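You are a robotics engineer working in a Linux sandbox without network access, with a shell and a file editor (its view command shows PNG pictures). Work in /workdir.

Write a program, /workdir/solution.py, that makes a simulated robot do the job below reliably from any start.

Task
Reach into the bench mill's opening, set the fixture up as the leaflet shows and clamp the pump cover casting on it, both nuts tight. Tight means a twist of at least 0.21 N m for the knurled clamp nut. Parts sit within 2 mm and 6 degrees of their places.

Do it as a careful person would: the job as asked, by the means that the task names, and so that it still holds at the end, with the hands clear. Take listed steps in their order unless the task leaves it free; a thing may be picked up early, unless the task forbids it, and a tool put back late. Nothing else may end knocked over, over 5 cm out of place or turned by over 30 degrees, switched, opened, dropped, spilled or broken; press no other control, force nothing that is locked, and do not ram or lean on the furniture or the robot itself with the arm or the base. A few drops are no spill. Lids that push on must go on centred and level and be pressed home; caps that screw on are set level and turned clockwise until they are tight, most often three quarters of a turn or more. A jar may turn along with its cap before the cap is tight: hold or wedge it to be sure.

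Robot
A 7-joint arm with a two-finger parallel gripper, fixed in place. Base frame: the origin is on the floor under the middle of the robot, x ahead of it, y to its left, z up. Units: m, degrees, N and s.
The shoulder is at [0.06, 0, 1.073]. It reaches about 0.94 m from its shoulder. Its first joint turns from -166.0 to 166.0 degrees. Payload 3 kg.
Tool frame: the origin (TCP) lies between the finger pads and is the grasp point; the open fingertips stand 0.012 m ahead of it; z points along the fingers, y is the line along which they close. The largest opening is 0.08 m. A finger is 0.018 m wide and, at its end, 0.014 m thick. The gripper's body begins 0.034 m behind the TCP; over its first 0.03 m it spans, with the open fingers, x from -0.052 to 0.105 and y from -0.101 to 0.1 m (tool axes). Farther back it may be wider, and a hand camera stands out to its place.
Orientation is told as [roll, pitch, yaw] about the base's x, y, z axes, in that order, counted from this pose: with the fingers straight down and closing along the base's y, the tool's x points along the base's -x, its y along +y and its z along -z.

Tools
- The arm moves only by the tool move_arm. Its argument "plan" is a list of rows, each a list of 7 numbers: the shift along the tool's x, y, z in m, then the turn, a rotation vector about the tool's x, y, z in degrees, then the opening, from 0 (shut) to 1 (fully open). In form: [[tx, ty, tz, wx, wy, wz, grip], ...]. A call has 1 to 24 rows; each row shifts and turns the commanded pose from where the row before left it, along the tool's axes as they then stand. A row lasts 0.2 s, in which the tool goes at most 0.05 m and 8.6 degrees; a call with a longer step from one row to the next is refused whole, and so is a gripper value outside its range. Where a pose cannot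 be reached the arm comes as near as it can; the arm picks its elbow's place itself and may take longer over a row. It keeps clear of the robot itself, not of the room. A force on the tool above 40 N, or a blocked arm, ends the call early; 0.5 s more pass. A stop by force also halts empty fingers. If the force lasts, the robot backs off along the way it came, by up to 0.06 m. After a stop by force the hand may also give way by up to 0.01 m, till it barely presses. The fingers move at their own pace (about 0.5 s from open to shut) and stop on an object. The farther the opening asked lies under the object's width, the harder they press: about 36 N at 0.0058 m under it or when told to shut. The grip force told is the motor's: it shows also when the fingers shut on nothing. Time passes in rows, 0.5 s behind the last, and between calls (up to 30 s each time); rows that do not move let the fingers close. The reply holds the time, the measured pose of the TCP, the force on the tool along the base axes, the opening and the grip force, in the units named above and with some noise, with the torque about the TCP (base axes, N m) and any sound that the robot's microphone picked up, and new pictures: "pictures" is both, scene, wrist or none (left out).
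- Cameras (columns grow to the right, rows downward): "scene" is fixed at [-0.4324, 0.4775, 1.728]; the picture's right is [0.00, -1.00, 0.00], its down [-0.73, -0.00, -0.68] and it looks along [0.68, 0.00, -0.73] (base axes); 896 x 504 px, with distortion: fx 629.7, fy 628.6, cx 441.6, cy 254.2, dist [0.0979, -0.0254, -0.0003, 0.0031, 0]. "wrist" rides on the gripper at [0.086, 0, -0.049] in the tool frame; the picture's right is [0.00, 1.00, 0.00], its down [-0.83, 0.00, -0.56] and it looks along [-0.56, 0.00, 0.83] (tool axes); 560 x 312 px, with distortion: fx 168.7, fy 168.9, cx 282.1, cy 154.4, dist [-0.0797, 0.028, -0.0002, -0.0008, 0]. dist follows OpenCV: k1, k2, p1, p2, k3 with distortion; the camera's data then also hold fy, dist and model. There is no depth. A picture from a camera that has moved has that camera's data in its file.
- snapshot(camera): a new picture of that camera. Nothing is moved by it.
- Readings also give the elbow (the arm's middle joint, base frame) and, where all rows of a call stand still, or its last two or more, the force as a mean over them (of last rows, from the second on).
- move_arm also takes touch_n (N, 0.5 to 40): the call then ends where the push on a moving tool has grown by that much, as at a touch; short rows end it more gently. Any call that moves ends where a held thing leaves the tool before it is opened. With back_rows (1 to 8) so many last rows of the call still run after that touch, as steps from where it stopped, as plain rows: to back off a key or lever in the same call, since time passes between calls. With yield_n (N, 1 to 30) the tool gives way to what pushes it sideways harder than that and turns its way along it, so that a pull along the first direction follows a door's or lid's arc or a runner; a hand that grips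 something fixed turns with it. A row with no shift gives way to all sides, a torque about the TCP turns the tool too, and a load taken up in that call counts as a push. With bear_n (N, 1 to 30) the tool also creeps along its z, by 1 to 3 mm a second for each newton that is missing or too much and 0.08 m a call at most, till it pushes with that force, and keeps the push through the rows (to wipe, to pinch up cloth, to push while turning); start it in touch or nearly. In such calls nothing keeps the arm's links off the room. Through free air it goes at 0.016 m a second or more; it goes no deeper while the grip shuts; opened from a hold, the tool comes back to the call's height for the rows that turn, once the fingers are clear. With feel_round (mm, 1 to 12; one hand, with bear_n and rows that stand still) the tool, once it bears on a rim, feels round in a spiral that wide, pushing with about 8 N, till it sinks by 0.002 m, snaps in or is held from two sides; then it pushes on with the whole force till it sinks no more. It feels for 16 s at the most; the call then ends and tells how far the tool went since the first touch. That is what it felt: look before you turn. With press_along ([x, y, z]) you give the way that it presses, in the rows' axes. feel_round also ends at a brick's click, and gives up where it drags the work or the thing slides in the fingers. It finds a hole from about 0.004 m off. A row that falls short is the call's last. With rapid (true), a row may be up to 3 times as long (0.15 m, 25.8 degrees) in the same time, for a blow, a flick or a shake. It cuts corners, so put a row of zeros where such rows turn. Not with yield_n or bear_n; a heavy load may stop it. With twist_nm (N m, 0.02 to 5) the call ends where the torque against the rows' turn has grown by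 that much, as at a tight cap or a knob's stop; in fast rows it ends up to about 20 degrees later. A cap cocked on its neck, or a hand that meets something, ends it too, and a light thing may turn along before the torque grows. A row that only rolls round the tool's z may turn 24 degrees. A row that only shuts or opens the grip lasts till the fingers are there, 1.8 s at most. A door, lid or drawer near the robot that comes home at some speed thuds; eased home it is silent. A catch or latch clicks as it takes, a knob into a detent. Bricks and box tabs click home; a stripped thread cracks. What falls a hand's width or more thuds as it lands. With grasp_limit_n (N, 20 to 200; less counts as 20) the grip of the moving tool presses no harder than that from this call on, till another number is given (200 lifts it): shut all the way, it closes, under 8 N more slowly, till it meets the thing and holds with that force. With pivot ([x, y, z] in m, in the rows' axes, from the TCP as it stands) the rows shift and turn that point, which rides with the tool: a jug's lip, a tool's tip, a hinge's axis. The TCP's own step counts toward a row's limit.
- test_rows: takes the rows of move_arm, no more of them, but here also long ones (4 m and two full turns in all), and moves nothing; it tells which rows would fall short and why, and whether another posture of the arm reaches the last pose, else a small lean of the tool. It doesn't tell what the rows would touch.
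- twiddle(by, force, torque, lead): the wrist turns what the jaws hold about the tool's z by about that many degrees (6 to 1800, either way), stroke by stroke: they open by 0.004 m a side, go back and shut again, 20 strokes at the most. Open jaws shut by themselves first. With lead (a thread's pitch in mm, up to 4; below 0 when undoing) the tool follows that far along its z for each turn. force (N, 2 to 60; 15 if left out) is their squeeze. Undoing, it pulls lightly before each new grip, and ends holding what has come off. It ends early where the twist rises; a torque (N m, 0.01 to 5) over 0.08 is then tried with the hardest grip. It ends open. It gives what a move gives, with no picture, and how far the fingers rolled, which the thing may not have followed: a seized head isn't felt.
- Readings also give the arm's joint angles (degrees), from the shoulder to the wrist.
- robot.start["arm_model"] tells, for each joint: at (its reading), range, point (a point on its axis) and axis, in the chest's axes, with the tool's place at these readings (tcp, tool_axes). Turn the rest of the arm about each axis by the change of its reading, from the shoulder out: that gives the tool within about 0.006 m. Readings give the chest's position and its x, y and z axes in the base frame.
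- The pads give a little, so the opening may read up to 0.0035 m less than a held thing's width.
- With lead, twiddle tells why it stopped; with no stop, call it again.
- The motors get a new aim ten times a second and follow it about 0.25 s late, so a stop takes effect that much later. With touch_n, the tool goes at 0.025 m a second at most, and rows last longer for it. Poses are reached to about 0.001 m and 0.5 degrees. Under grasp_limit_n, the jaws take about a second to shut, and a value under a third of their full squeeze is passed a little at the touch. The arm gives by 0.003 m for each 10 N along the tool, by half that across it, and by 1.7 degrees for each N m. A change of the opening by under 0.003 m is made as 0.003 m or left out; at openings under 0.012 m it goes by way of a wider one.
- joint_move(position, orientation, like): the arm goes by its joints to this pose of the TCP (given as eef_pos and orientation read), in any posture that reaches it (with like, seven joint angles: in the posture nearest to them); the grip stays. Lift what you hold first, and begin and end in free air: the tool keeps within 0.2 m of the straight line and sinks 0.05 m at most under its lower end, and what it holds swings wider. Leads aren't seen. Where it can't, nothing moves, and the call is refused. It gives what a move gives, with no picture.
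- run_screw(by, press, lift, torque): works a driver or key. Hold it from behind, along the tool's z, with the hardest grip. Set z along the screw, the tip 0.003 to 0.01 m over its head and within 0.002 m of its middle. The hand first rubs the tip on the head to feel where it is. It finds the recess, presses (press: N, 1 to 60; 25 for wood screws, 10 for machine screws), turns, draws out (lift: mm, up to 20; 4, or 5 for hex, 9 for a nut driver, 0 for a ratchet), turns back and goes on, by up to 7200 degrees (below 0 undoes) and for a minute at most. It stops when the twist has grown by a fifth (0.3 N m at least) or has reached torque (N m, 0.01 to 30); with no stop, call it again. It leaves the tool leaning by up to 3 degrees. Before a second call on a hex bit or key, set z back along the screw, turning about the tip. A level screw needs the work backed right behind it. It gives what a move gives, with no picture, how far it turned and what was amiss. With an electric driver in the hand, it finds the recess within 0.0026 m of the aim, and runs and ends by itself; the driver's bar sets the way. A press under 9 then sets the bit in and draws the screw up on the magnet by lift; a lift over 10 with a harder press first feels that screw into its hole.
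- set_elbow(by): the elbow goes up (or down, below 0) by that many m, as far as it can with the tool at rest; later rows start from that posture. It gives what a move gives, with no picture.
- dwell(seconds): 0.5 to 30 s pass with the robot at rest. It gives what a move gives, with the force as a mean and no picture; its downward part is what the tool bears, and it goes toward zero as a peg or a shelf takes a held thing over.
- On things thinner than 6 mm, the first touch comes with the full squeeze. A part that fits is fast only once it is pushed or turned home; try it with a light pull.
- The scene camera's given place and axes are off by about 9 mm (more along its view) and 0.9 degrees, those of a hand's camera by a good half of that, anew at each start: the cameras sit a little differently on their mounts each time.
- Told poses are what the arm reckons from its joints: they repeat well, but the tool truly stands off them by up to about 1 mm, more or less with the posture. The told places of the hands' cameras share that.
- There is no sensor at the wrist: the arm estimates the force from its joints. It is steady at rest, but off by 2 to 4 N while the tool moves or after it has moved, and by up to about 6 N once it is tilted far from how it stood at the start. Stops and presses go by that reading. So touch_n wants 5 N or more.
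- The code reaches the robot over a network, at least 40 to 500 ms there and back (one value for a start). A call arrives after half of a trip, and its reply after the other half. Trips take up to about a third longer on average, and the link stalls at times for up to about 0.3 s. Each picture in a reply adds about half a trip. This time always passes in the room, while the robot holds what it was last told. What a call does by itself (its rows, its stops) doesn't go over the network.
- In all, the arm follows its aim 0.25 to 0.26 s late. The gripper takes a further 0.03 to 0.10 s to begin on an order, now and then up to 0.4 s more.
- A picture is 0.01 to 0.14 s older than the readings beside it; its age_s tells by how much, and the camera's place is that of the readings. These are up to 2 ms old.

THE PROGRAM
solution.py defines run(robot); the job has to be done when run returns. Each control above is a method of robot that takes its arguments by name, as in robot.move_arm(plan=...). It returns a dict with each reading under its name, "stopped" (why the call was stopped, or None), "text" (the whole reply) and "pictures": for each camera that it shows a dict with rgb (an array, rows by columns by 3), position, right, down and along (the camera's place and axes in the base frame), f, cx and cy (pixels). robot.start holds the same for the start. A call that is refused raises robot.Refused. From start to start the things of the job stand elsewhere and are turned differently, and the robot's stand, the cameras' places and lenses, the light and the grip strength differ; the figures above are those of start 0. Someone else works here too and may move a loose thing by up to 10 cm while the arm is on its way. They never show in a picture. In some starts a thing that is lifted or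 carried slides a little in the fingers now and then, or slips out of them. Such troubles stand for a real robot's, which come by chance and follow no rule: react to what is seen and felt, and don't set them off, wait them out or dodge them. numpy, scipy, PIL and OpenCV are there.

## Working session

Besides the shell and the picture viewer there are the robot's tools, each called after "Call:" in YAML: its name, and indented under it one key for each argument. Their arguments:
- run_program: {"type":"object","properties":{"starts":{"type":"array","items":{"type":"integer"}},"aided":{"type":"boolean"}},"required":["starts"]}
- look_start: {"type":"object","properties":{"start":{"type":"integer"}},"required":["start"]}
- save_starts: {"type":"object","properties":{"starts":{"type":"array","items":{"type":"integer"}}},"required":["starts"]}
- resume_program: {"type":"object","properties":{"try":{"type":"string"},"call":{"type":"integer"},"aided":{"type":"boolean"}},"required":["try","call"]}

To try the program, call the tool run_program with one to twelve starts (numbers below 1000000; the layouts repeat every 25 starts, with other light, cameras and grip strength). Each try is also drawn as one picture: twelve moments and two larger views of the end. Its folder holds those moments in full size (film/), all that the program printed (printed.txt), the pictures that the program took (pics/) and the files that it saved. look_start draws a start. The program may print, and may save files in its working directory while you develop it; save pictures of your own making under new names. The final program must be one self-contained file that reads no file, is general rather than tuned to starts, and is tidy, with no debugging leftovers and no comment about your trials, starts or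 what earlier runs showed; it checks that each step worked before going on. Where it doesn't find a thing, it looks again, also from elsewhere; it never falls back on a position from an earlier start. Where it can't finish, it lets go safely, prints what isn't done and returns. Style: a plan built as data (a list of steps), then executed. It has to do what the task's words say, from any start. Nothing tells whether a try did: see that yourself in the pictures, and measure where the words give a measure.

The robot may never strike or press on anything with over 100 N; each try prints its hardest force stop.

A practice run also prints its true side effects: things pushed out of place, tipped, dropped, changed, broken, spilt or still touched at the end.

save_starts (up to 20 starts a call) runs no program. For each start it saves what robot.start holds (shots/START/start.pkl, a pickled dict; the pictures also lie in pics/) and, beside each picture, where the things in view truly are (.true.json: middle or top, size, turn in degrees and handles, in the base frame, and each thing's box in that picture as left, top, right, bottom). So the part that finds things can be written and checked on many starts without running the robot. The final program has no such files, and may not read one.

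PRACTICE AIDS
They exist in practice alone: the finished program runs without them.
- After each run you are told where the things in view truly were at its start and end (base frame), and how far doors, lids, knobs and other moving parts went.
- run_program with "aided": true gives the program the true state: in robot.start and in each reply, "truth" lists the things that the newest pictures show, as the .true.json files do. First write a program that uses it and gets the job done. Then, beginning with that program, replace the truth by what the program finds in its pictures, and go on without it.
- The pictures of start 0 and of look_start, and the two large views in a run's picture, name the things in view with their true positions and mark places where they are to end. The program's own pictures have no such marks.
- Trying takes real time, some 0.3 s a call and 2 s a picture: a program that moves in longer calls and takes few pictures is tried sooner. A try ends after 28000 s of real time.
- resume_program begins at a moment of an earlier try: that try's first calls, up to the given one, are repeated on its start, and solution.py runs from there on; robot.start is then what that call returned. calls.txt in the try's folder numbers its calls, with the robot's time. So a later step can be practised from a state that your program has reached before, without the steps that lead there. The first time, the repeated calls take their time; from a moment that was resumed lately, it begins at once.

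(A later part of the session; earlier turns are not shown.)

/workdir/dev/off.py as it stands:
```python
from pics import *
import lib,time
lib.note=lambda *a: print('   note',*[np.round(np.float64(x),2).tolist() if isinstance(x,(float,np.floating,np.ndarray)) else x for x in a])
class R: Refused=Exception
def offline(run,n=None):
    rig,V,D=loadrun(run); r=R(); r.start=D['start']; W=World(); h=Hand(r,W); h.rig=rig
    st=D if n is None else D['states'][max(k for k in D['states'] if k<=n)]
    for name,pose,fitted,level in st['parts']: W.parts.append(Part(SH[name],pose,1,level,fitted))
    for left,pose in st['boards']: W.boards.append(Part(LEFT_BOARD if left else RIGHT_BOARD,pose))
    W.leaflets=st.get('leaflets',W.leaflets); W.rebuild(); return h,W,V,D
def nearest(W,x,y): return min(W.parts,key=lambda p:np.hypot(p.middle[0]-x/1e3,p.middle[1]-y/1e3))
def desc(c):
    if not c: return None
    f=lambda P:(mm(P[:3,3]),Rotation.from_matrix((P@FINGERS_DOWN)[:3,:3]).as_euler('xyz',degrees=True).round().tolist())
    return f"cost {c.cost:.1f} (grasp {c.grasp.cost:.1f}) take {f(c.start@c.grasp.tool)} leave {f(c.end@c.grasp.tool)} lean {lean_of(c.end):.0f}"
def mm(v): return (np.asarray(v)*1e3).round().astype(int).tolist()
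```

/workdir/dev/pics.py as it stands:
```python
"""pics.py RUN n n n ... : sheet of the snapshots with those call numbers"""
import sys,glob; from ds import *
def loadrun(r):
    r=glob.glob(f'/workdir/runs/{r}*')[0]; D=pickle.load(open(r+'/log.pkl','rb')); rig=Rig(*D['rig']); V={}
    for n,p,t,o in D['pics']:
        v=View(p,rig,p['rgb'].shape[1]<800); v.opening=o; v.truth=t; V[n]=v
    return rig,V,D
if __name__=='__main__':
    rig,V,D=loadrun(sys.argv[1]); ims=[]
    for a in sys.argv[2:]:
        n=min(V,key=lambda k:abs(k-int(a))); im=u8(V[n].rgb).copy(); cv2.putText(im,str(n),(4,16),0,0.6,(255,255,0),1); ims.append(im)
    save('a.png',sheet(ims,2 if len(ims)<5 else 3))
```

```bash
cd /workdir/dev; cat src/g_shapes.py src/h_hand.py; cat x_run.py x_log.py
```

```text
# ---------------------------------------------------------------- the parts' shapes

def drum(*profile):
    """A convex solid of revolution through rings given as (radius, height) in mm."""
    return np.vstack([circle(radius / 1000, z / 1000, 32) for radius, z in profile])


def slab(outline, thickness):
    """A convex prism on an outline given in mm."""
    return np.array([(x, y, z) for x, y in outline for z in (0, thickness)]) / 1000


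def rib(heading):
    """One of the casting's ribs, which run down from its boss to its flange."""
    corners = [(r, y, z) for r, z in ((20, 8), (20, 23), (43, 9), (43, 8)) for y in (-1.5, 1.5)]
    return apply(turn(Z, heading), np.array(corners) / 1000)


def lump_edges(corners, step):
    """Rows (middle, span, one face's normal, the other's) for short pieces of a solid's edges."""
    hull, rows = ConvexHull(corners), []
    for face, others in enumerate(hull.neighbors):
        for k, other in enumerate(others):
            normals = hull.equations[[face, other], :3]
            if other > face and normals[0] @ normals[1] < 0.9999:
                a, b = corners[np.delete(hull.simplices[face], k)]
                count = int(np.linalg.norm(b - a) / step) + 1
                rows += [(a + (b - a) * (n + 0.5) / count, (b - a) / count, *normals)
                         for n in range(count)]
    return np.array(rows)


def hole_edges(x, y, z, radius):
    """Rows like those of lump_edges for the mouth of a hole in a level face."""
    rim = circle(radius, z, 20, (x, y))
    normal = np.tile(Z if z else -Z, (20, 1))
    return np.stack([rim, (np.roll(rim, 1, 0) - np.roll(rim, -1, 0)) / 2, normal, normal], 1)


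class Shape:
    """A part as convex lumps, of which the first `painted` ones show its colour.

    Grips are the stretches (bottom, top, width) that the fingers may take; holes are
    (x, y, z, radius); both are given in mm.
    """

    def __init__(self, name, colour, lumps, grips=(), holes=(), painted=2, spins=True):
        self.name, self.colour, self.lumps, self.spins = name, colour, lumps, spins
        self.grips = np.array(grips) / 1000
        self.holes = np.reshape(holes, (-1, 4)) / 1000
        self.corners = np.vstack(lumps)
        self.height = self.corners[:, 2].max()
        self.middle = np.array([0, 0, self.height / 2])
        self.reach = np.linalg.norm(self.corners - self.middle, axis=1).max()
        self.solids = Solids(hull_planes(lump) for lump in lumps)
        self.painted = Solids(self.solids.each[:painted]) if painted else None
        pieces = [lump_edges(lump, max(0.002, self.reach / 20)) for lump in lumps]
        self.edges = np.vstack(pieces + [hole_edges(*hole) for hole in self.holes])
        order = np.arange(len(self.edges))
        self.edge_painted = order < sum(map(len, pieces[:painted]))
        self.edge_sharp = ((self.edges[:, 2] * self.edges[:, 3]).sum(1) < 0.7) | (
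            order >= sum(map(len, pieces)))
        cells = np.round(self.edges[:, 0] / 0.004)
        self.points = self.edges[np.unique(cells, axis=0, return_index=True)[1], 0]

    @cached_property
    def skin(self):
        """Points all over the surface: those of a fine grid that lie near it, moved onto it."""
        axes = [np.arange(low, high + 0.001, 0.001) for low, high in zip(self.corners.min(0), self.corners.max(0))]
        grid, points = np.stack(np.meshgrid(*axes), -1).reshape(-1, 3), [self.edges[:, 0]]
        for planes in self.solids.each:
            near = grid[np.abs(Solids([planes]).distance(grid)) < 0.0005]
            heights = near @ planes[:, :3].T + planes[:, 3]
            points.append(near - heights.max(1)[:, None] * planes[heights.argmax(1), :3])
        return np.vstack(points)


SPIGOT = drum((5, 0), (5, 10))
PAD = Shape("brass rest pad", "brass", [SPIGOT, drum((8, 10), (8, 24))], grips=[(10, 24, 16)])
PIN = Shape("locating pin", "steel",
            [SPIGOT, drum((7, 10), (7, 22)), drum((4.6, 22), (4.6, 37), (3, 41))],
            grips=[(10, 22, 14), (22, 37, 9.3)], painted=0)
POST = Shape("heel post", "red",
             [drum((9, 10), (9, 32)), SPIGOT, drum((3.5, 32), (3.5, 39), (2.5, 41))],
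             grips=[(10, 32, 18)], painted=1)
NUT = Shape("knurled clamp nut", "brass", [drum((8.2, 0), (8.2, 7)), drum((15, 7), (15, 19))],
            grips=[(7, 19, 30)], holes=[(0, 0, 0, 4.2), (0, 0, 19, 4.2)])
WASHER = Shape("thick washer", "steel", [drum((11.5, 0), (11.5, 5))],
               grips=[(0, 5, 23)], holes=[(0, 0, 5, 4.5)], painted=0)
CLAMP = Shape("strap clamp", "black",
              [slab([(-41, -12), (30.4, -12), (41, -8.2), (41, 8.2), (30.4, 12), (-41, 12)], 12)],
              grips=[(0, 12, 24)], holes=[(-29, 0, 0, 4), (-29, 0, 12, 4)], spins=False)
CASTING = Shape("pump cover casting", "grey",
                [slab([(-16.3, -64), (-42.5, -44.2), (-50.6, 0), (-42.7, 44), (-20.8, 62.1),
                       (19.4, 64), (35.1, 50.4), (46.2, 12.7), (39.5, -39.1), (20.8, -64.2)], 8),
                 drum((21, 8), (21, 30)), rib(30), rib(-30), rib(180)],
                grips=[(15, 30, 42)], spins=False,
                holes=[(-28.5, 36, 8, 5.1), (-28.5, -36, 8, 5.1), (0, 0, 30, 12.8)])
LEFT_BOARD = Shape("parts board", "white", [slab(SQUARE * (125, 75), 15)], spins=False,
                   holes=[(x, y, 15, 5.3) for x, y in [(-25, 28), (-25, -28), (30, 28), (30, -28),
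                                                       (85, 0), (85, 48), (85, -48)]])
RIGHT_BOARD = Shape("parts board", "white", [slab(SQUARE * (75, 75), 15)], spins=False)
LEAFLET = Shape("leaflet", "white", [np.vstack([LEAFLET_FACE, LEAFLET_FACE + 0.002 * X])], spins=False)
SPIGOTED = (PAD, PIN, POST)
KIT = {CASTING: 1, CLAMP: 2, NUT: 2, POST: 2, PAD: 3, WASHER: 2, PIN: 2}


@dataclass(eq=False)
class Part:
    shape: Shape
    pose: np.ndarray
    score: float = 0.0
    level: bool = False
    fitted: bool = False

    @property
    def middle(self):
        return apply(self.pose, self.shape.middle)

    def points(self):
        return apply(self.pose, self.shape.points)

    def distance(self, points):
        return self.shape.solids.distance(apply(inverse(self.pose), points))

    def planes(self):
        return [moved_planes(planes, self.pose) for planes in self.shape.solids.each]


# ---------------------------------------------------------------- moving

ROOMY = 0.012
TALLEST_PART = 0.041


class Hand:
    """The robot's tool, moved in the station frame along ways that are checked first."""

    def __init__(self, robot, world):
        self.robot, self.world = robot, world
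        self.reply = robot.start
        self.arm = Arm(robot.start)
        self.rig = Rig(np.eye(4))
        self.rig.told_mount = inverse(self.pose) @ self.view_of(robot.start, "wrist").told
        self.aim = self.pose
        self.grip = 1.0
        self.held = None
        self.held_width = 0.0
        self.in_hand = np.eye(4)

    @property
    def pose(self):
        pose = shift(self.reply["eef_pos"])
        pose[:3, :3] = Rotation.from_euler("xyz", self.reply["orientation"], degrees=True).as_matrix()
        return self.rig.base @ pose @ FINGERS_DOWN

    @property
    def joints(self):
        return np.array(self.reply["joint angles"], float)

    @property
    def opening(self):
        return self.reply["finger_gap"]

    @property
    def force(self):
        return self.rig.base[:3, :3] @ self.reply["force"]

    def view_of(self, reply, camera):
        view = View(reply["pictures"][camera], self.rig, camera == "wrist")
        view.opening = self.opening
        return view

    def look(self, camera="wrist"):
        return self.view_of(self.robot.snapshot(camera=camera), camera)

    def call(self, control, goal=None, **arguments):
        """Uses a control of the robot, and notes the pose (base frame) that it is left aiming at."""
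        self.reply = getattr(self.robot, control)(**arguments)
        reached = goal is not None and not self.reply["stopped"]
        self.aim = inverse(self.rig.base) @ (goal if reached else self.pose)
        if self.held and self.opening < SHUT:
            part, self.held = self.held, None
            raise Lost(f"the {part.shape.name} left the fingers", part)
        return self.reply["stopped"]

    @property
    def commanded(self):
        return self.rig.base @ self.aim

    def rows_to(self, poses):
        rows, last = [], self.commanded
        for pose in poses:
            step = inverse(last) @ pose
            rows.append([*step[:3, 3].tolist(), *np.degrees(rotvec_of(step)).tolist(), self.grip])
            last = pose
        return rows

    def line(self, goal, step=0.03, **options):
        """Goes straight to a pose; gives why it stopped early, or None."""
        while True:
            distance, angle = gap_between(self.commanded, goal)
            count = int(max(distance / step, angle / 8)) + 1
            poses = between(self.commanded, goal, count)[:24]
            stopped = self.call("move_arm", poses[-1], plan=self.rows_to(poses), **options)
            if stopped or count <= 24:
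                return stopped

    def set_opening(self, opening, **options):
        self.grip = float(np.clip(opening / FULL_OPENING, 0, 1))
        return self.call("move_arm", self.commanded, plan=[[0, 0, 0, 0, 0, 0, self.grip]], **options)

    def press(self, **options):
        """Moves with the tool bearing straight down."""
        return self.call("move_arm", bear_n=10, press_along=(-self.pose[2, :3]).tolist(), **options)

    def posture(self, poses):
        """Joint angles for poses, and their room to the joint limits."""
        self.arm.base = self.rig.base
        return self.arm.solve(poses)

    def link_room(self, joints):
        self.arm.base = self.rig.base
        return (self.world.distance(self.arm.spheres(joints)) - self.arm.radii).min(1)

    def room_along(self, postures):
        """The room of hand, links and held part at each of some postures."""
        links = self.link_room(postures)
        poses = self.arm.tools(postures)
        room = np.minimum(links, self.world.hand_room(poses, self.opening, (self.held,)))
        if self.held:
            room = np.minimum(room, self.world.part_room(self.held, poses @ self.in_hand))
        return room

    def way_is_free(self, postures, margin):
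        """Whether joint moves through postures keep a margin, or what room their ends have."""
        steps = [np.linspace(a, b, int(np.abs(b - a).max() / 1.5) + 3)
                 for a, b in zip(postures, postures[1:])]
        way = np.vstack(steps)
        room = self.room_along(way)
        tools = self.arm.tools(way)
        lower_end = tools[[0, -1], 2, 3].min()
        if tools[:, 2, 3].min() < lower_end - (0.04 if lower_end > 0.85 else 0.006):
            return False
        if self.held and tools[:, 0, 3].min() < min(*tools[[0, -1], 0, 3], BENCH_FRONT + 0.05) - 0.005:
            return False
        needed = np.full(len(way), margin)
        for end in (0, -1):
            gone = np.linalg.norm(tools[:, :3, 3] - tools[end, :3, 3], axis=1)
            needed = np.minimum(needed, max(room[end] - 0.002, 0.0005) + 0.15 * gone)
        return bool((room >= needed)[1:].all())

    def way_out(self, pose):
        """A pose, then others that lead in straight legs to where the arm has room all round."""
        way, lengths = [pose], np.arange(0, 0.16, 0.012)
        for directions in ([Z], [Y, -Y, -X, unit(Z + Y), unit(Z - Y), unit(Z - X)], [Z]):
            poses = np.array([shift(d * length) @ way[-1] for d in directions for length in lengths])
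            postures, limits = self.posture(poses)
            room = np.where(limits > 1, self.room_along(postures), -1).reshape(len(directions), -1)
            passable = np.minimum.accumulate(room, 1) > np.minimum(room[:, :1], 0.004) - 0.001
            best = np.argmax(np.where(passable, np.minimum(room, ROOMY) - 0.02 * lengths, -1))
            if best % len(lengths):
                way.append(poses[best])
            if room.flat[best] >= ROOMY - 0.001:
                break
        return way

    @staticmethod
    def ways_between(start, goal):
        """Lists of poses by which to go from one pose to another, the plainest first."""
        def raised(pose, z, back):
            outward = np.sign(pose[1, 3]) * (MILL_SIDE < abs(pose[1, 3]) < MILL_SIDE + 0.1)
            return shift(-back, outward * back / 2, max(z - pose[2, 3], 0.02)) @ pose
        yield [goal]
        for z, back in product((0.0, 0.86, 0.92, 0.98, 1.06), (0.0, 0.07)):
            over_start, over_goal = raised(start, z, back), raised(goal, z, back)
            yield [over_goal, goal]
            yield [over_start, goal]
            yield [over_start, over_goal, goal]
            middle = (over_start[:3, 3] + over_goal[:3, 3]) / 2
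            middle[0] = min(middle[0], -0.1)
            yield [over_start, hand_at(middle + 0.03 * Z), over_goal, goal]

    def travel(self, goal):
        """Goes through free air to a pose, in the elbow-up posture."""
        way_in = self.way_out(goal)[::-1]
        for pose in self.way_out(self.commanded)[1:]:
            if self.line(pose, step=0.015):
                raise Trouble("the arm was stopped on its way out")
        self.cross_to(way_in[0])
        for pose in way_in[1:]:
            if self.line(pose, step=0.005, touch_n=10):
                raise Trouble("the arm was stopped on its way in")

    def cross_to(self, goal):
        refused = 0
        for margin, way in product((0.014, 0.006), self.ways_between(self.pose, goal)):
            postures, limits = self.posture(way)
            if refused < 6 and limits.min() > 0.5 and self.way_is_free([self.joints, *postures], margin):
                try:
                    for pose, joints in zip(way, postures):
                        self.swing(pose, joints)
                    return
                except self.robot.Refused:
                    refused += 1
        self.world.snags.append(goal)
        raise Trouble("no free way for the arm")

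    def swing(self, pose, joints):
        local = inverse(self.rig.base) @ pose @ FINGERS_DOWN
        angles = Rotation.from_matrix(local[:3, :3]).as_euler("xyz", degrees=True)
        stopped = self.call("joint_move", pose, position=local[:3, 3].tolist(),
                            orientation=angles.tolist(), like=joints.tolist())
        if stopped:
            raise Trouble(f"the arm was stopped on its way: {stopped}")

    def viewpoints(self, target, distance, away_from=None, steepest=0.0):
        """Tool poses from which the hand camera sees a point, the best first."""
        poses, costs = [], []
        mount = self.rig.mount
        for yaw in range(-120, 181, 20):
            for pitch in (-15, 0, 17, 34):
                for slant in (-20, 0, 12):
                    pose = hand_at((0, 0, 0), yaw, pitch)
                    sight = (pose @ mount @ turn(X, -slant))[:3, 2]
                    pose[:3, 3] = target - distance * sight - (pose @ mount)[:3, 3]
                    cost = abs(angle_between(sight, -Z) - steepest) / 25 + abs(slant) / 40
                    apart = 90 if away_from is None else angle_between(sight, away_from)
                    if apart > 12:
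                        poses.append(pose)
                        costs.append(cost + max(0, 45 - apart) / 8)
        poses, costs = np.array(poses), np.array(costs)
        own = hand_points(round(self.opening, 3)) @ poses[:, :3, :3].swapaxes(1, 2) + poses[:, None, :3, 3]
        height = own[..., 2] - np.minimum(self.world.floor_under(own), BOARD_Z)
        eyes = (poses @ mount)[:, :3, 3]
        hidden = self.world.solids.hide(target + 0.009 * unit(eyes - target), eyes)
        good = ~hidden & (height.min(1) > TALLEST_PART + 0.003)
        poses, costs = poses[good], costs[good]
        if not len(poses):
            return []
        joints, limits = self.posture(poses)
        room = np.minimum(self.world.hand_room(poses, self.opening), self.link_room(joints))
        costs += np.abs(joints - self.joints).max(1) / 90 + np.maximum(0, 15 - limits) / 15
        return [poses[k] for k in np.argsort(costs) if limits[k] > 3 and room[k] > 0.012]

    def look_at(self, target, distance, away_from=None, steepest=0.0):
        """A picture of a point from about a distance, or from farther off if need be."""
        for farther in (0.0, 0.02, 0.045, 0.09, 0.16):
            for pose in self.viewpoints(np.asarray(target), distance + farther, away_from, steepest)[:3]:
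                try:
                    self.travel(pose)
                    return self.look()
                except Trouble:
                    continue
        raise Trouble("no place to look from")


PLATE_VIEWS = [((-0.07, 0.0, 0.98), 0, 0), ((-0.03, 0.02, 0.94), 55, -12),
               ((-0.04, 0.0, 0.93), 0, 22), ((-0.03, -0.02, 0.94), -55, -12),
               ((-0.04, 0.0, 0.925), 0, -5)]


def spot_plate(hand):
    """Finds the plate roughly, turning the hand and looking again until it shows."""
    views = [hand.view_of(hand.robot.start, camera) for camera in ("wrist", "scene")]
    for turns in range(8):
        for view in views:
            score, plate = find_plate(view)
            if score > 5.0:
                hand.rig.base = inverse(plate) @ hand.rig.base
                return
        place = hand.pose[:3, 3]
        toward = unit((place - hand.arm.shoulder) * (1, 1, 0))
        swing = turn(Z, (0, 30, -60, -30, 120, 30, -180, 90)[turns])
        place = hand.arm.shoulder + 0.33 * swing[:3, :3] @ toward + 0.12 * Z
        hand.line(hand_at(place, heading_of(place - hand.arm.shoulder)))
        views = [hand.look("wrist"), hand.look("scene")]
    raise GiveUp("the fixture plate was not found")


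def take_bearings(hand):
    """Finds the fixture plate exactly and calibrates the hand camera on its rings."""
    spot_plate(hand)
    for attempt in range(3):
        views = []
        for place, yaw, pitch in PLATE_VIEWS:
            hand.travel(hand_at(np.add(place, 0.015 * attempt * Z), yaw + 8 * attempt, pitch))
            views.append(hand.look())
            score, plate = find_plate(views[0]) if len(views) == 1 else (0, None)
            if score > 5.0:
                hand.rig.base = inverse(plate) @ hand.rig.base
        rings, error = calibrate(hand.rig, views)
        if rings >= 20 and error < 0.3:
            return views
    raise GiveUp("the fixture plate could not be measured")


_S=[]
def note(*a):
    f=lambda x: np.round(np.float64(x),2).tolist() if isinstance(x,(float,np.floating,np.ndarray)) else x
    _S[0].say(*map(f,a))
_run,_Hand,_out,_stock=run,Hand,carry_out,take_stock
def Hand(r,w):
    h=_Hand(r,w); r.hand=h; return h
def carry_out(h,step):
    note('STEP',step.name,'cpu',_t.process_time()-_S[0].t0); _S[0].states[_S[0].n]=state(h.world); _out(h,step)
def take_stock(h,*a,**k):
    _stock(h,*a,**k); note('stock',' '.join(f'{p.shape.name.split()[-1]}{(p.middle[:2]*1e3).round().astype(int).tolist()}/{lean_of(p.pose):.0f}/{p.score:.2f}' for p in h.world.parts if not p.fitted))
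    _S[0].states[_S[0].n]=state(h.world)
    m=[s.name for s in KIT if missing(h.world,s)]
    if m: print('stock: missing',m)
_print=print
def print(*a): note('PRINT',*a); _print(_S[0].n,*[str(x)[:150] for x in a])
def run(robot):
    S=Spy(robot); _S.append(S); S.states={}
    try: _run(S)
    finally: S.dump(holds=S.__dict__.get("holds"),states=S.states,**state(S.hand.world))
_hold=check_hold
def check_hold(h):
    S=_S[0]; b=h.in_hand; s=h.held.shape; _hold(h); v=View(S.pics[-1][1],h.rig); ts=[t for t in S.pics[-1][2] or [] if t['name']==s.name]
    S.__dict__.setdefault('holds',{})[S.n]=(s.name,b,h.in_hand)
    if ts:
        c=[apply(inverse(v.tool),apply(h.rig.base,t['centre']))-apply(b,s.middle) for t in ts]; k=np.argmin(np.linalg.norm(c,axis=1))
        note('truehold',c[k]*1e3,'tilt',ts[k]['tilt'],'believed',lean_of(v.tool@b),'UPDATED' if h.in_hand is not b else '')
ATTEMPTS=7
import pickle,time as _t
class Spy:
    """dev: logs calls, keeps the truth and the pictures"""
    def __init__(s,robot):
        s.r=robot; s.f=open('calls.log','w'); s.n=0; s.truth={}; s.last_truth=[]; s.hand=None; s.pics=[]; s.start=robot.start; s.Refused=robot.Refused; s.t0=_t.process_time(); s.time=0
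    def say(s,*a):
        s.f.write(f'   # '+' '.join(str(x) for x in a)+'\n'); s.f.flush()
    def __getattr__(s,k):
        fn=getattr(s.r,k)
        def call(**kw):
            s.n+=1
            try: r=fn(**kw)
            except s.r.Refused as e:
                s.f.write(f'{s.n} {k} REFUSED {str(e)[:200]}\n'); raise
            if r.get('truth'): s.last_truth=r['truth']
            if k=='snapshot':
                s.pics.append((s.n,r['pictures'][kw['camera']],r.get('truth'),s.hand.opening if s.hand else 0.08)); s.f.write(f'{s.n} snap\n')
            else:
                b=s.hand.rig.base if s.hand else np.eye(4); s.time=r['time']
                a={x:(len(y) if x=='plan' else y) for x,y in kw.items() if x not in('position','orientation','like')}
                R=b[:3,:3]@Rotation.from_euler('xyz',r['orientation'],degrees=True).as_matrix(); e=Rotation.from_matrix(R).as_euler('xyz',degrees=True)
                s.f.write(f"{s.n} {k} {a} t={r['time']:.0f} p={(apply(b,r['eef_pos'])*1e3).round(1).tolist()} o={e.round(1).tolist()} F={(b[:3,:3]@r['force']).round(1).tolist()} M={(b[:3,:3]@r['moment']).round(2).tolist()} gap={r['finger_gap']*1e3:.1f} {'STOP '+str(r['stopped']) if r['stopped'] else ''}\n")
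                if k in('twiddle',) or 'feel_round' in kw or 'bear_n' in kw or 'sound' in r and r['sound']: s.f.write('      '+' | '.join(l for l in r['text'].split('\n') if not l.startswith(('time','eef','orient','force','moment','finger','gripper','joint','elbow','chest')))[:600]+'\n')
            s.f.flush()
            return r
        return call
    def dump(s,**more):
        h=s.hand
        pickle.dump(dict(pics=s.pics,rig=(h.rig.told_mount,h.rig.base,h.rig.camera_error,h.rig.bench_colour),start=s.start,**more),open('log.pkl','wb'))
def mm(v): return (np.asarray(v)*1e3).round(1).tolist()
def resumed(robot,name):
    import glob
    D=pickle.load(open(glob.glob(f'/workdir/runs/{name}*')[0]+'/log.pkl','rb'))
    S=Spy(robot); S.start=D['start']; W=World(); h=Hand(S,W); S.hand=h
    h.rig=Rig(*D['rig']); h.reply=robot.start; h.aim=inverse(h.rig.base)@h.pose; h.grip=h.opening/0.08
    SH={s.name:s for s in KIT}
    for name,pose,fitted,level in D.get('parts',[]): W.parts.append(Part(SH[name],pose,1,level,fitted))
    for left,pose in D.get('boards',[]): W.boards.append(Part(LEFT_BOARD if left else RIGHT_BOARD,pose))
    W.leaflets=D.get('leaflets',W.leaflets); W.rebuild()
    return S,W,h
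def state(W): return dict(leaflets=W.leaflets,parts=[(p.shape.name,p.pose,p.fitted,p.level) for p in W.parts],boards=[(b.shape is LEFT_BOARD,b.pose) for b in W.boards])
```

```bash
cd /workdir/dev; ./lg 027_start127 1 430 150 | grep -n "STEP\|PRINT\|seat\|hold \|STOP" | sed -n 1,140p | cut -c1-170 | tail -62; tail -c 3500 ../runs/027_start127*/printed.txt
```

```text
47:   # STEP left rest pad cpu 43.87
65:   # hold brass rest pad 0.25 [0.25,0.24,0.02,0.03] 0.55
66:   # truehold [1.13,0.51,-0.05] tilt 0 believed 0.12 
68:89 {plan: 12,touch_n: 6} p=[0.7,50.9,850.0] o=[0.1,5.0,-89.9] F=[-1.6,-0.7,2.2] gap=15.1 STOP 12 touch
72:   # seat brass rest pad 0.51 [0.18,0.15,-0.0] 0.0 False
73:   # STEP right rest pad cpu 50.39
94:   # hold brass rest pad 0.61 [0.38,0.05,0.08,0.11] -1.0
95:   # truehold [-0.22,1.16,-0.83] tilt 0 believed 0.1 
103:   # seat brass rest pad 0.49 [0.12,-0.27,-0.0] 0.0 False
104:   # STEP front rest pad cpu 56.37
126:   # hold brass rest pad 0.61 [0.37,0.37,0.17,0.18] -0.88
127:   # truehold [-1.97,-1.04,-0.79] tilt 0 believed 0.19 
133:   # seat brass rest pad 0.49 [0.07,0.16,-0.0] 0.0 False
134:   # STEP left locating pin cpu 60.93
154:   # hold locating pin 0.8 [0.33,0.33,0.34,0.33] 6.14
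155:   # truehold [-1.92,-0.42,-0.22] tilt 0 believed 0.22 
157:179 {plan: 12,touch_n: 6} p=[-35.4,36.2,858.2] o=[-0.4,0.0,29.9] F=[1.0,-0.6,1.6] gap=13.0 STOP 9 touch
158:180 {bear_n: 10,pa,plan: 2,feel_round: 3} p=[-37.0,35.5,849.0] o=[-0.4,-0.7,29.9] F=[-1.5,-0.6,-1.3] gap=13.0 STOP 2: it sank and bears again,or is he
162:   # seat locating pin 0.48 [0.3,-0.24,0.0] 0.0 False
163:   # STEP right locating pin cpu 66.57
180:   # hold locating pin 0.8 [0.39,0.37,0.29,0.25] -0.4
181:   # truehold [-1.11,-0.73,-0.5] tilt 0 believed 0.13 
187:   # seat locating pin 0.49 [0.07,0.23,0.0] 0.0 False
188:   # STEP left heel post cpu 71.56
206:   # hold heel post 0.61 [0.34,0.34,0.14,0.07] -0.15
207:   # truehold [0.56,-1.21,-0.62] tilt 0 believed 0.09 
214:   # seat heel post 0.53 [-0.49,-0.05,-0.0] 0.0 False
215:   # STEP right heel post cpu 76.32
231:   # hold heel post 0.83 [0.4,0.4,0.4,0.4] -1.38
232:   # truehold [1.16,-0.15,0.79] tilt 180 believed 0.19 
241:   # seat heel post 0.49 [-0.21,0.25,0.0] 0.0 False
242:   # STEP casting cpu 83.87
251:   # PRINT casting: the pump cover casting is no longer where it was
301:   # hold pump cover casting 0.83 [0.45,0.45,0.23,0.22] -0.15
302:   # truehold [1.17,-0.16,0.32] tilt 0 believed 0.19 
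308:   # seat pump cover casting 0.34 [-0.48,0.23,0.0] 0.0 False
309:   # STEP left strap clamp cpu 107.82
336:371 {plan: 13,touch_n: 6} p=[68.4,-331.2,751.4] o=[10.9,17.0,-99.9] F=[-1.8,-1.8,0.7] gap=24.1 STOP 13 touch
353:   # hold strap clamp 0.85 [0.55,0.55,0.47,0.23] -0.66
354:   # truehold [-0.23,-1.73,-0.61] tilt 0 believed 0.21 
360:   # seat strap clamp 0.43 [-0.02,-0.13,0.0] 0.0 False
361:   # STEP right strap clamp cpu 138.51
378:413 {plan: 13,touch_n: 6} p=[61.0,-388.5,749.3] o=[-7.8,-0.1,-29.9] F=[-2.7,-0.9,0.9] gap=25.2 STOP 13 touch
274 casting: the pump cover casting is no longer where it was
438 right strap clamp: the strap clamp has shifted in the fingers
610 right nut tight: the nut is not down on its washer
622 right nut tight: the nut is not down on its washer
634 right nut tight: the nut is not down on its washer
648 right nut tight: the nut is not down on its washer
694 right nut tight: the nut is not down on its washer
706 right nut tight: the nut is not down on its washer
718 right nut tight: the nut is not down on its washer
718 Stopped: the nut is not down on its washer. Not done: right nut tight.
```

```bash
cd /workdir/dev; cat t_track.py; cat t_end.py; ls ../runs/027_start127*; python pics.py 027_start127 431 438 463 470 472 520
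```

```text
"""t_track.py RUN name x y (station mm): truth history near there"""
from off import *
rig,V,D=loadrun(sys.argv[1]); xy=np.array([float(a) for a in sys.argv[3:5]])/1e3; last=None
for n in sorted(V):
    for t in V[n].truth or []:
        p=tpos(rig,t)
        if sys.argv[2] in t['name'] and np.linalg.norm(p[:2]-xy)<(float(sys.argv[5])/1e3 if len(sys.argv)>5 else 0.02):
            s=(np.round(p*1e3,0).tolist(),t['tilt'])
            if s!=last: print(n,np.round(p*1e3,1).tolist(),t['tilt'],t['yaw'])
            last=s
from off import *
import sys
for run in [r.split('/')[-1] for a in sys.argv[1:] for r in sorted(glob.glob(f'/workdir/runs/{a}*'))]:
    rig,V,D=loadrun(run); last={}
    for n in sorted(V):
        for t in V[n].truth or []:
            p=tpos(rig,t)
            if t['name'] in SH and p[2]>0.83 and abs(p[1])<0.14:
                k=min((s for s in PLAN if s.shape.name==t['name'] and s.action is fit),key=lambda s:np.linalg.norm(s.seat[:2,3]-p[:2]))
                c=apply(k.seat,(k.shape.corners.min(0)+k.shape.corners.max(0))/2)
                if np.linalg.norm(p-c)<0.01: last[k.name]=(p-c,(t['yaw']+heading_of(rig.base[:,0])-heading_of(k.seat[:,0])+45)%90-45,k.shape)
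    print(run,' '.join(f"{k.split()[-1][:4]}({d[0]*1e3:.1f},{d[1]*1e3:.1f}{'' if s.spins else ',%.0f'%a})" for k,(d,a,s) in last.items()))
calls.log
calls.txt
film
film.png
log.pkl
pics
printed.txt
solution.py
```

```bash
cd /workdir/dev; ./lg 027_start127 238 268 150; python t_track.py 027_start127 post 0 0 900 | awk '{k=$2 $3 $4 $5} !(k in s){s[k]=1; print}' | head -30; grep -h "stock" ../runs/027_start127*/calls.log | cut -c1-600
```

```text
238 J p=[-179.1,454.6,808.9] o=[0.0,17.1,140.0] F=[-1.0,-2.5,-0.8] gap=30.2 
239 J p=[-178.9,455.0,789.5] o=[-0.1,17.0,139.9] F=[-0.5,-1.2,0.0] gap=30.2 
241 J p=[-148.7,438.2,795.1] o=[0.0,0.0,19.8] F=[-1.3,-1.9,0.7] gap=30.2 
   # plan heel post [-160.09,436.5,739.0] 90.0 0.53 7.94
243 {plan: 1} p=[-149.7,438.1,794.8] o=[0.0,0.0,20.0] F=[-2.0,-2.8,0.6] gap=30.2 
244 J p=[-160.0,429.0,792.1] o=[0.0,-24.9,90.9] F=[-1.5,-1.3,3.4] gap=30.2 
   # last 1.0 0.42 1.3
246 {plan: 1,touch_n: 8} p=[-160.0,428.0,772.1] o=[0.0,-24.8,90.0] F=[-1.8,-2.2,2.7] gap=30.2 
247 {plan: 9,touch_n: 7} p=[-159.8,428.1,747.4] o=[0.0,-24.8,90.0] F=[-0.7,-1.4,2.2] gap=30.2 
248 {plan: 1} p=[-159.9,428.2,747.4] o=[0.0,-24.8,90.0] F=[-1.3,-1.1,2.8] gap=16.9 
249 {plan: 4} p=[-160.9,428.0,777.4] o=[0.0,-24.8,90.0] F=[-2.4,0.4,3.1] gap=16.9 
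250 J p=[-160.5,427.8,980.9] o=[0.1,-24.7,89.9] F=[-1.4,-1.6,0.6] gap=16.9 
251 J p=[-6.3,-121.6,979.8] o=[0.3,65.0,-134.6] F=[1.1,-2.4,3.4] gap=16.9 
252 J p=[-6.2,-122.0,899.7] o=[0.4,65.1,-134.6] F=[0.4,-3.9,3.3] gap=16.9 
253 {plan: 5,touch_n: 10} p=[-6.0,-121.8,875.5] o=[0.3,65.0,-134.6] F=[0.2,-3.5,4.2] gap=16.9 
   # hold heel post 0.83 [0.4,0.4,0.4,0.4] -1.38
   # truehold [1.16,-0.15,0.79] tilt 180 believed 0.19 
255 {plan: 1,touch_n: 8} p=[-6.1,-121.8,875.6] o=[0.3,65.0,-134.6] F=[0.3,-3.4,4.1] gap=16.9 
256 {plan: 12,touch_n: 6} p=[-5.8,-121.6,853.9] o=[0.5,65.1,-134.4] F=[-1.1,-1.3,6.6] gap=16.9 
257 {plan: 1} p=[-5.9,-121.9,852.8] o=[0.5,65.2,-134.4] F=[0.4,-4.2,5.1] gap=27.0 
258 {plan: 5} p=[-6.1,-122.0,898.1] o=[0.5,65.1,-134.4] F=[0.5,-3.7,2.6] gap=27.0 
260 J p=[-6.2,-121.9,917.4] o=[0.4,65.1,-134.5] F=[-0.3,-4.2,5.0] gap=27.0 
261 J p=[-99.8,-121.1,946.7] o=[0.1,0.2,-0.0] F=[-1.7,-1.1,-0.7] gap=27.0 
262 J p=[-0.5,-119.6,915.9] o=[-0.3,-15.1,-80.0] F=[-1.1,-3.3,-0.2] gap=27.0 
263 J p=[-0.7,-119.5,895.2] o=[-0.3,-15.1,-79.9] F=[-1.8,0.2,-1.5] gap=27.0 
   # seat heel post 0.49 [-0.21,0.25,0.0] 0.0 False
   # STEP casting cpu 83.87
265 J p=[-71.2,-119.7,915.1] o=[-0.2,-15.1,-79.9] F=[-0.4,-1.0,1.3] gap=27.0 
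266 J p=[-100.5,-220.5,895.3] o=[0.2,0.0,-0.2] F=[-2.1,-1.0,0.8] gap=27.0 
267 J p=[7.4,-321.2,814.7] o=[-0.3,16.8,-100.2] F=[-1.2,0.1,1.0] gap=27.0 
268 J p=[77.3,-321.1,795.2] o=[-0.3,16.7,-100.0] F=[-2.2,-1.6,1.2] gap=27.0 
2 [-158.6, 436.6, 739.0] 90 44.0
2 [20.2, 498.6, 750.0] 0 -174.0
229 [-0.0, 115.3, 868.0] 0 48.0
234 [0.7, 116.0, 845.0] 0 48.0
254 [0.6, -115.2, 868.0] 180 122.0
259 [0.6, -115.2, 846.0] 180 122.0
470 [2.0, -116.7, 846.0] 180 123.0
520 [2.0, -116.7, 847.0] 180 123.0
606 [1.3, -117.4, 846.0] 180 124.0
618 [-0.1, -117.4, 846.0] 179 124.0
   # stock casting[84, -296]/0/0.56 clamp[-227, -43]/0/0.55 clamp[-234, -370]/43/0.45 nut[-87, -334]/0/0.75 nut[-95, -252]/0/0.70 post[-160, 436]/90/0.55 post[19, 498]/0/0.60 pad[-175, 116]/0/0.67 pad[60, 465]/0/0.67 pad[-29, 220]/0/0.58 washer[-163, 350]/0/0.63 washer[-163, 290]/0/0.67 pin[-233, 258]/0/0.58 pin[-217, 189]/0/0.69
   # stock clamp[-227, -43]/0/0.55 clamp[-234, -370]/43/0.45 nut[-87, -334]/0/0.75 nut[-95, -252]/0/0.70 washer[-163, 350]/0/0.63 washer[-163, 290]/0/0.67 casting[18, -310]/0/0.58
   # stock 
```

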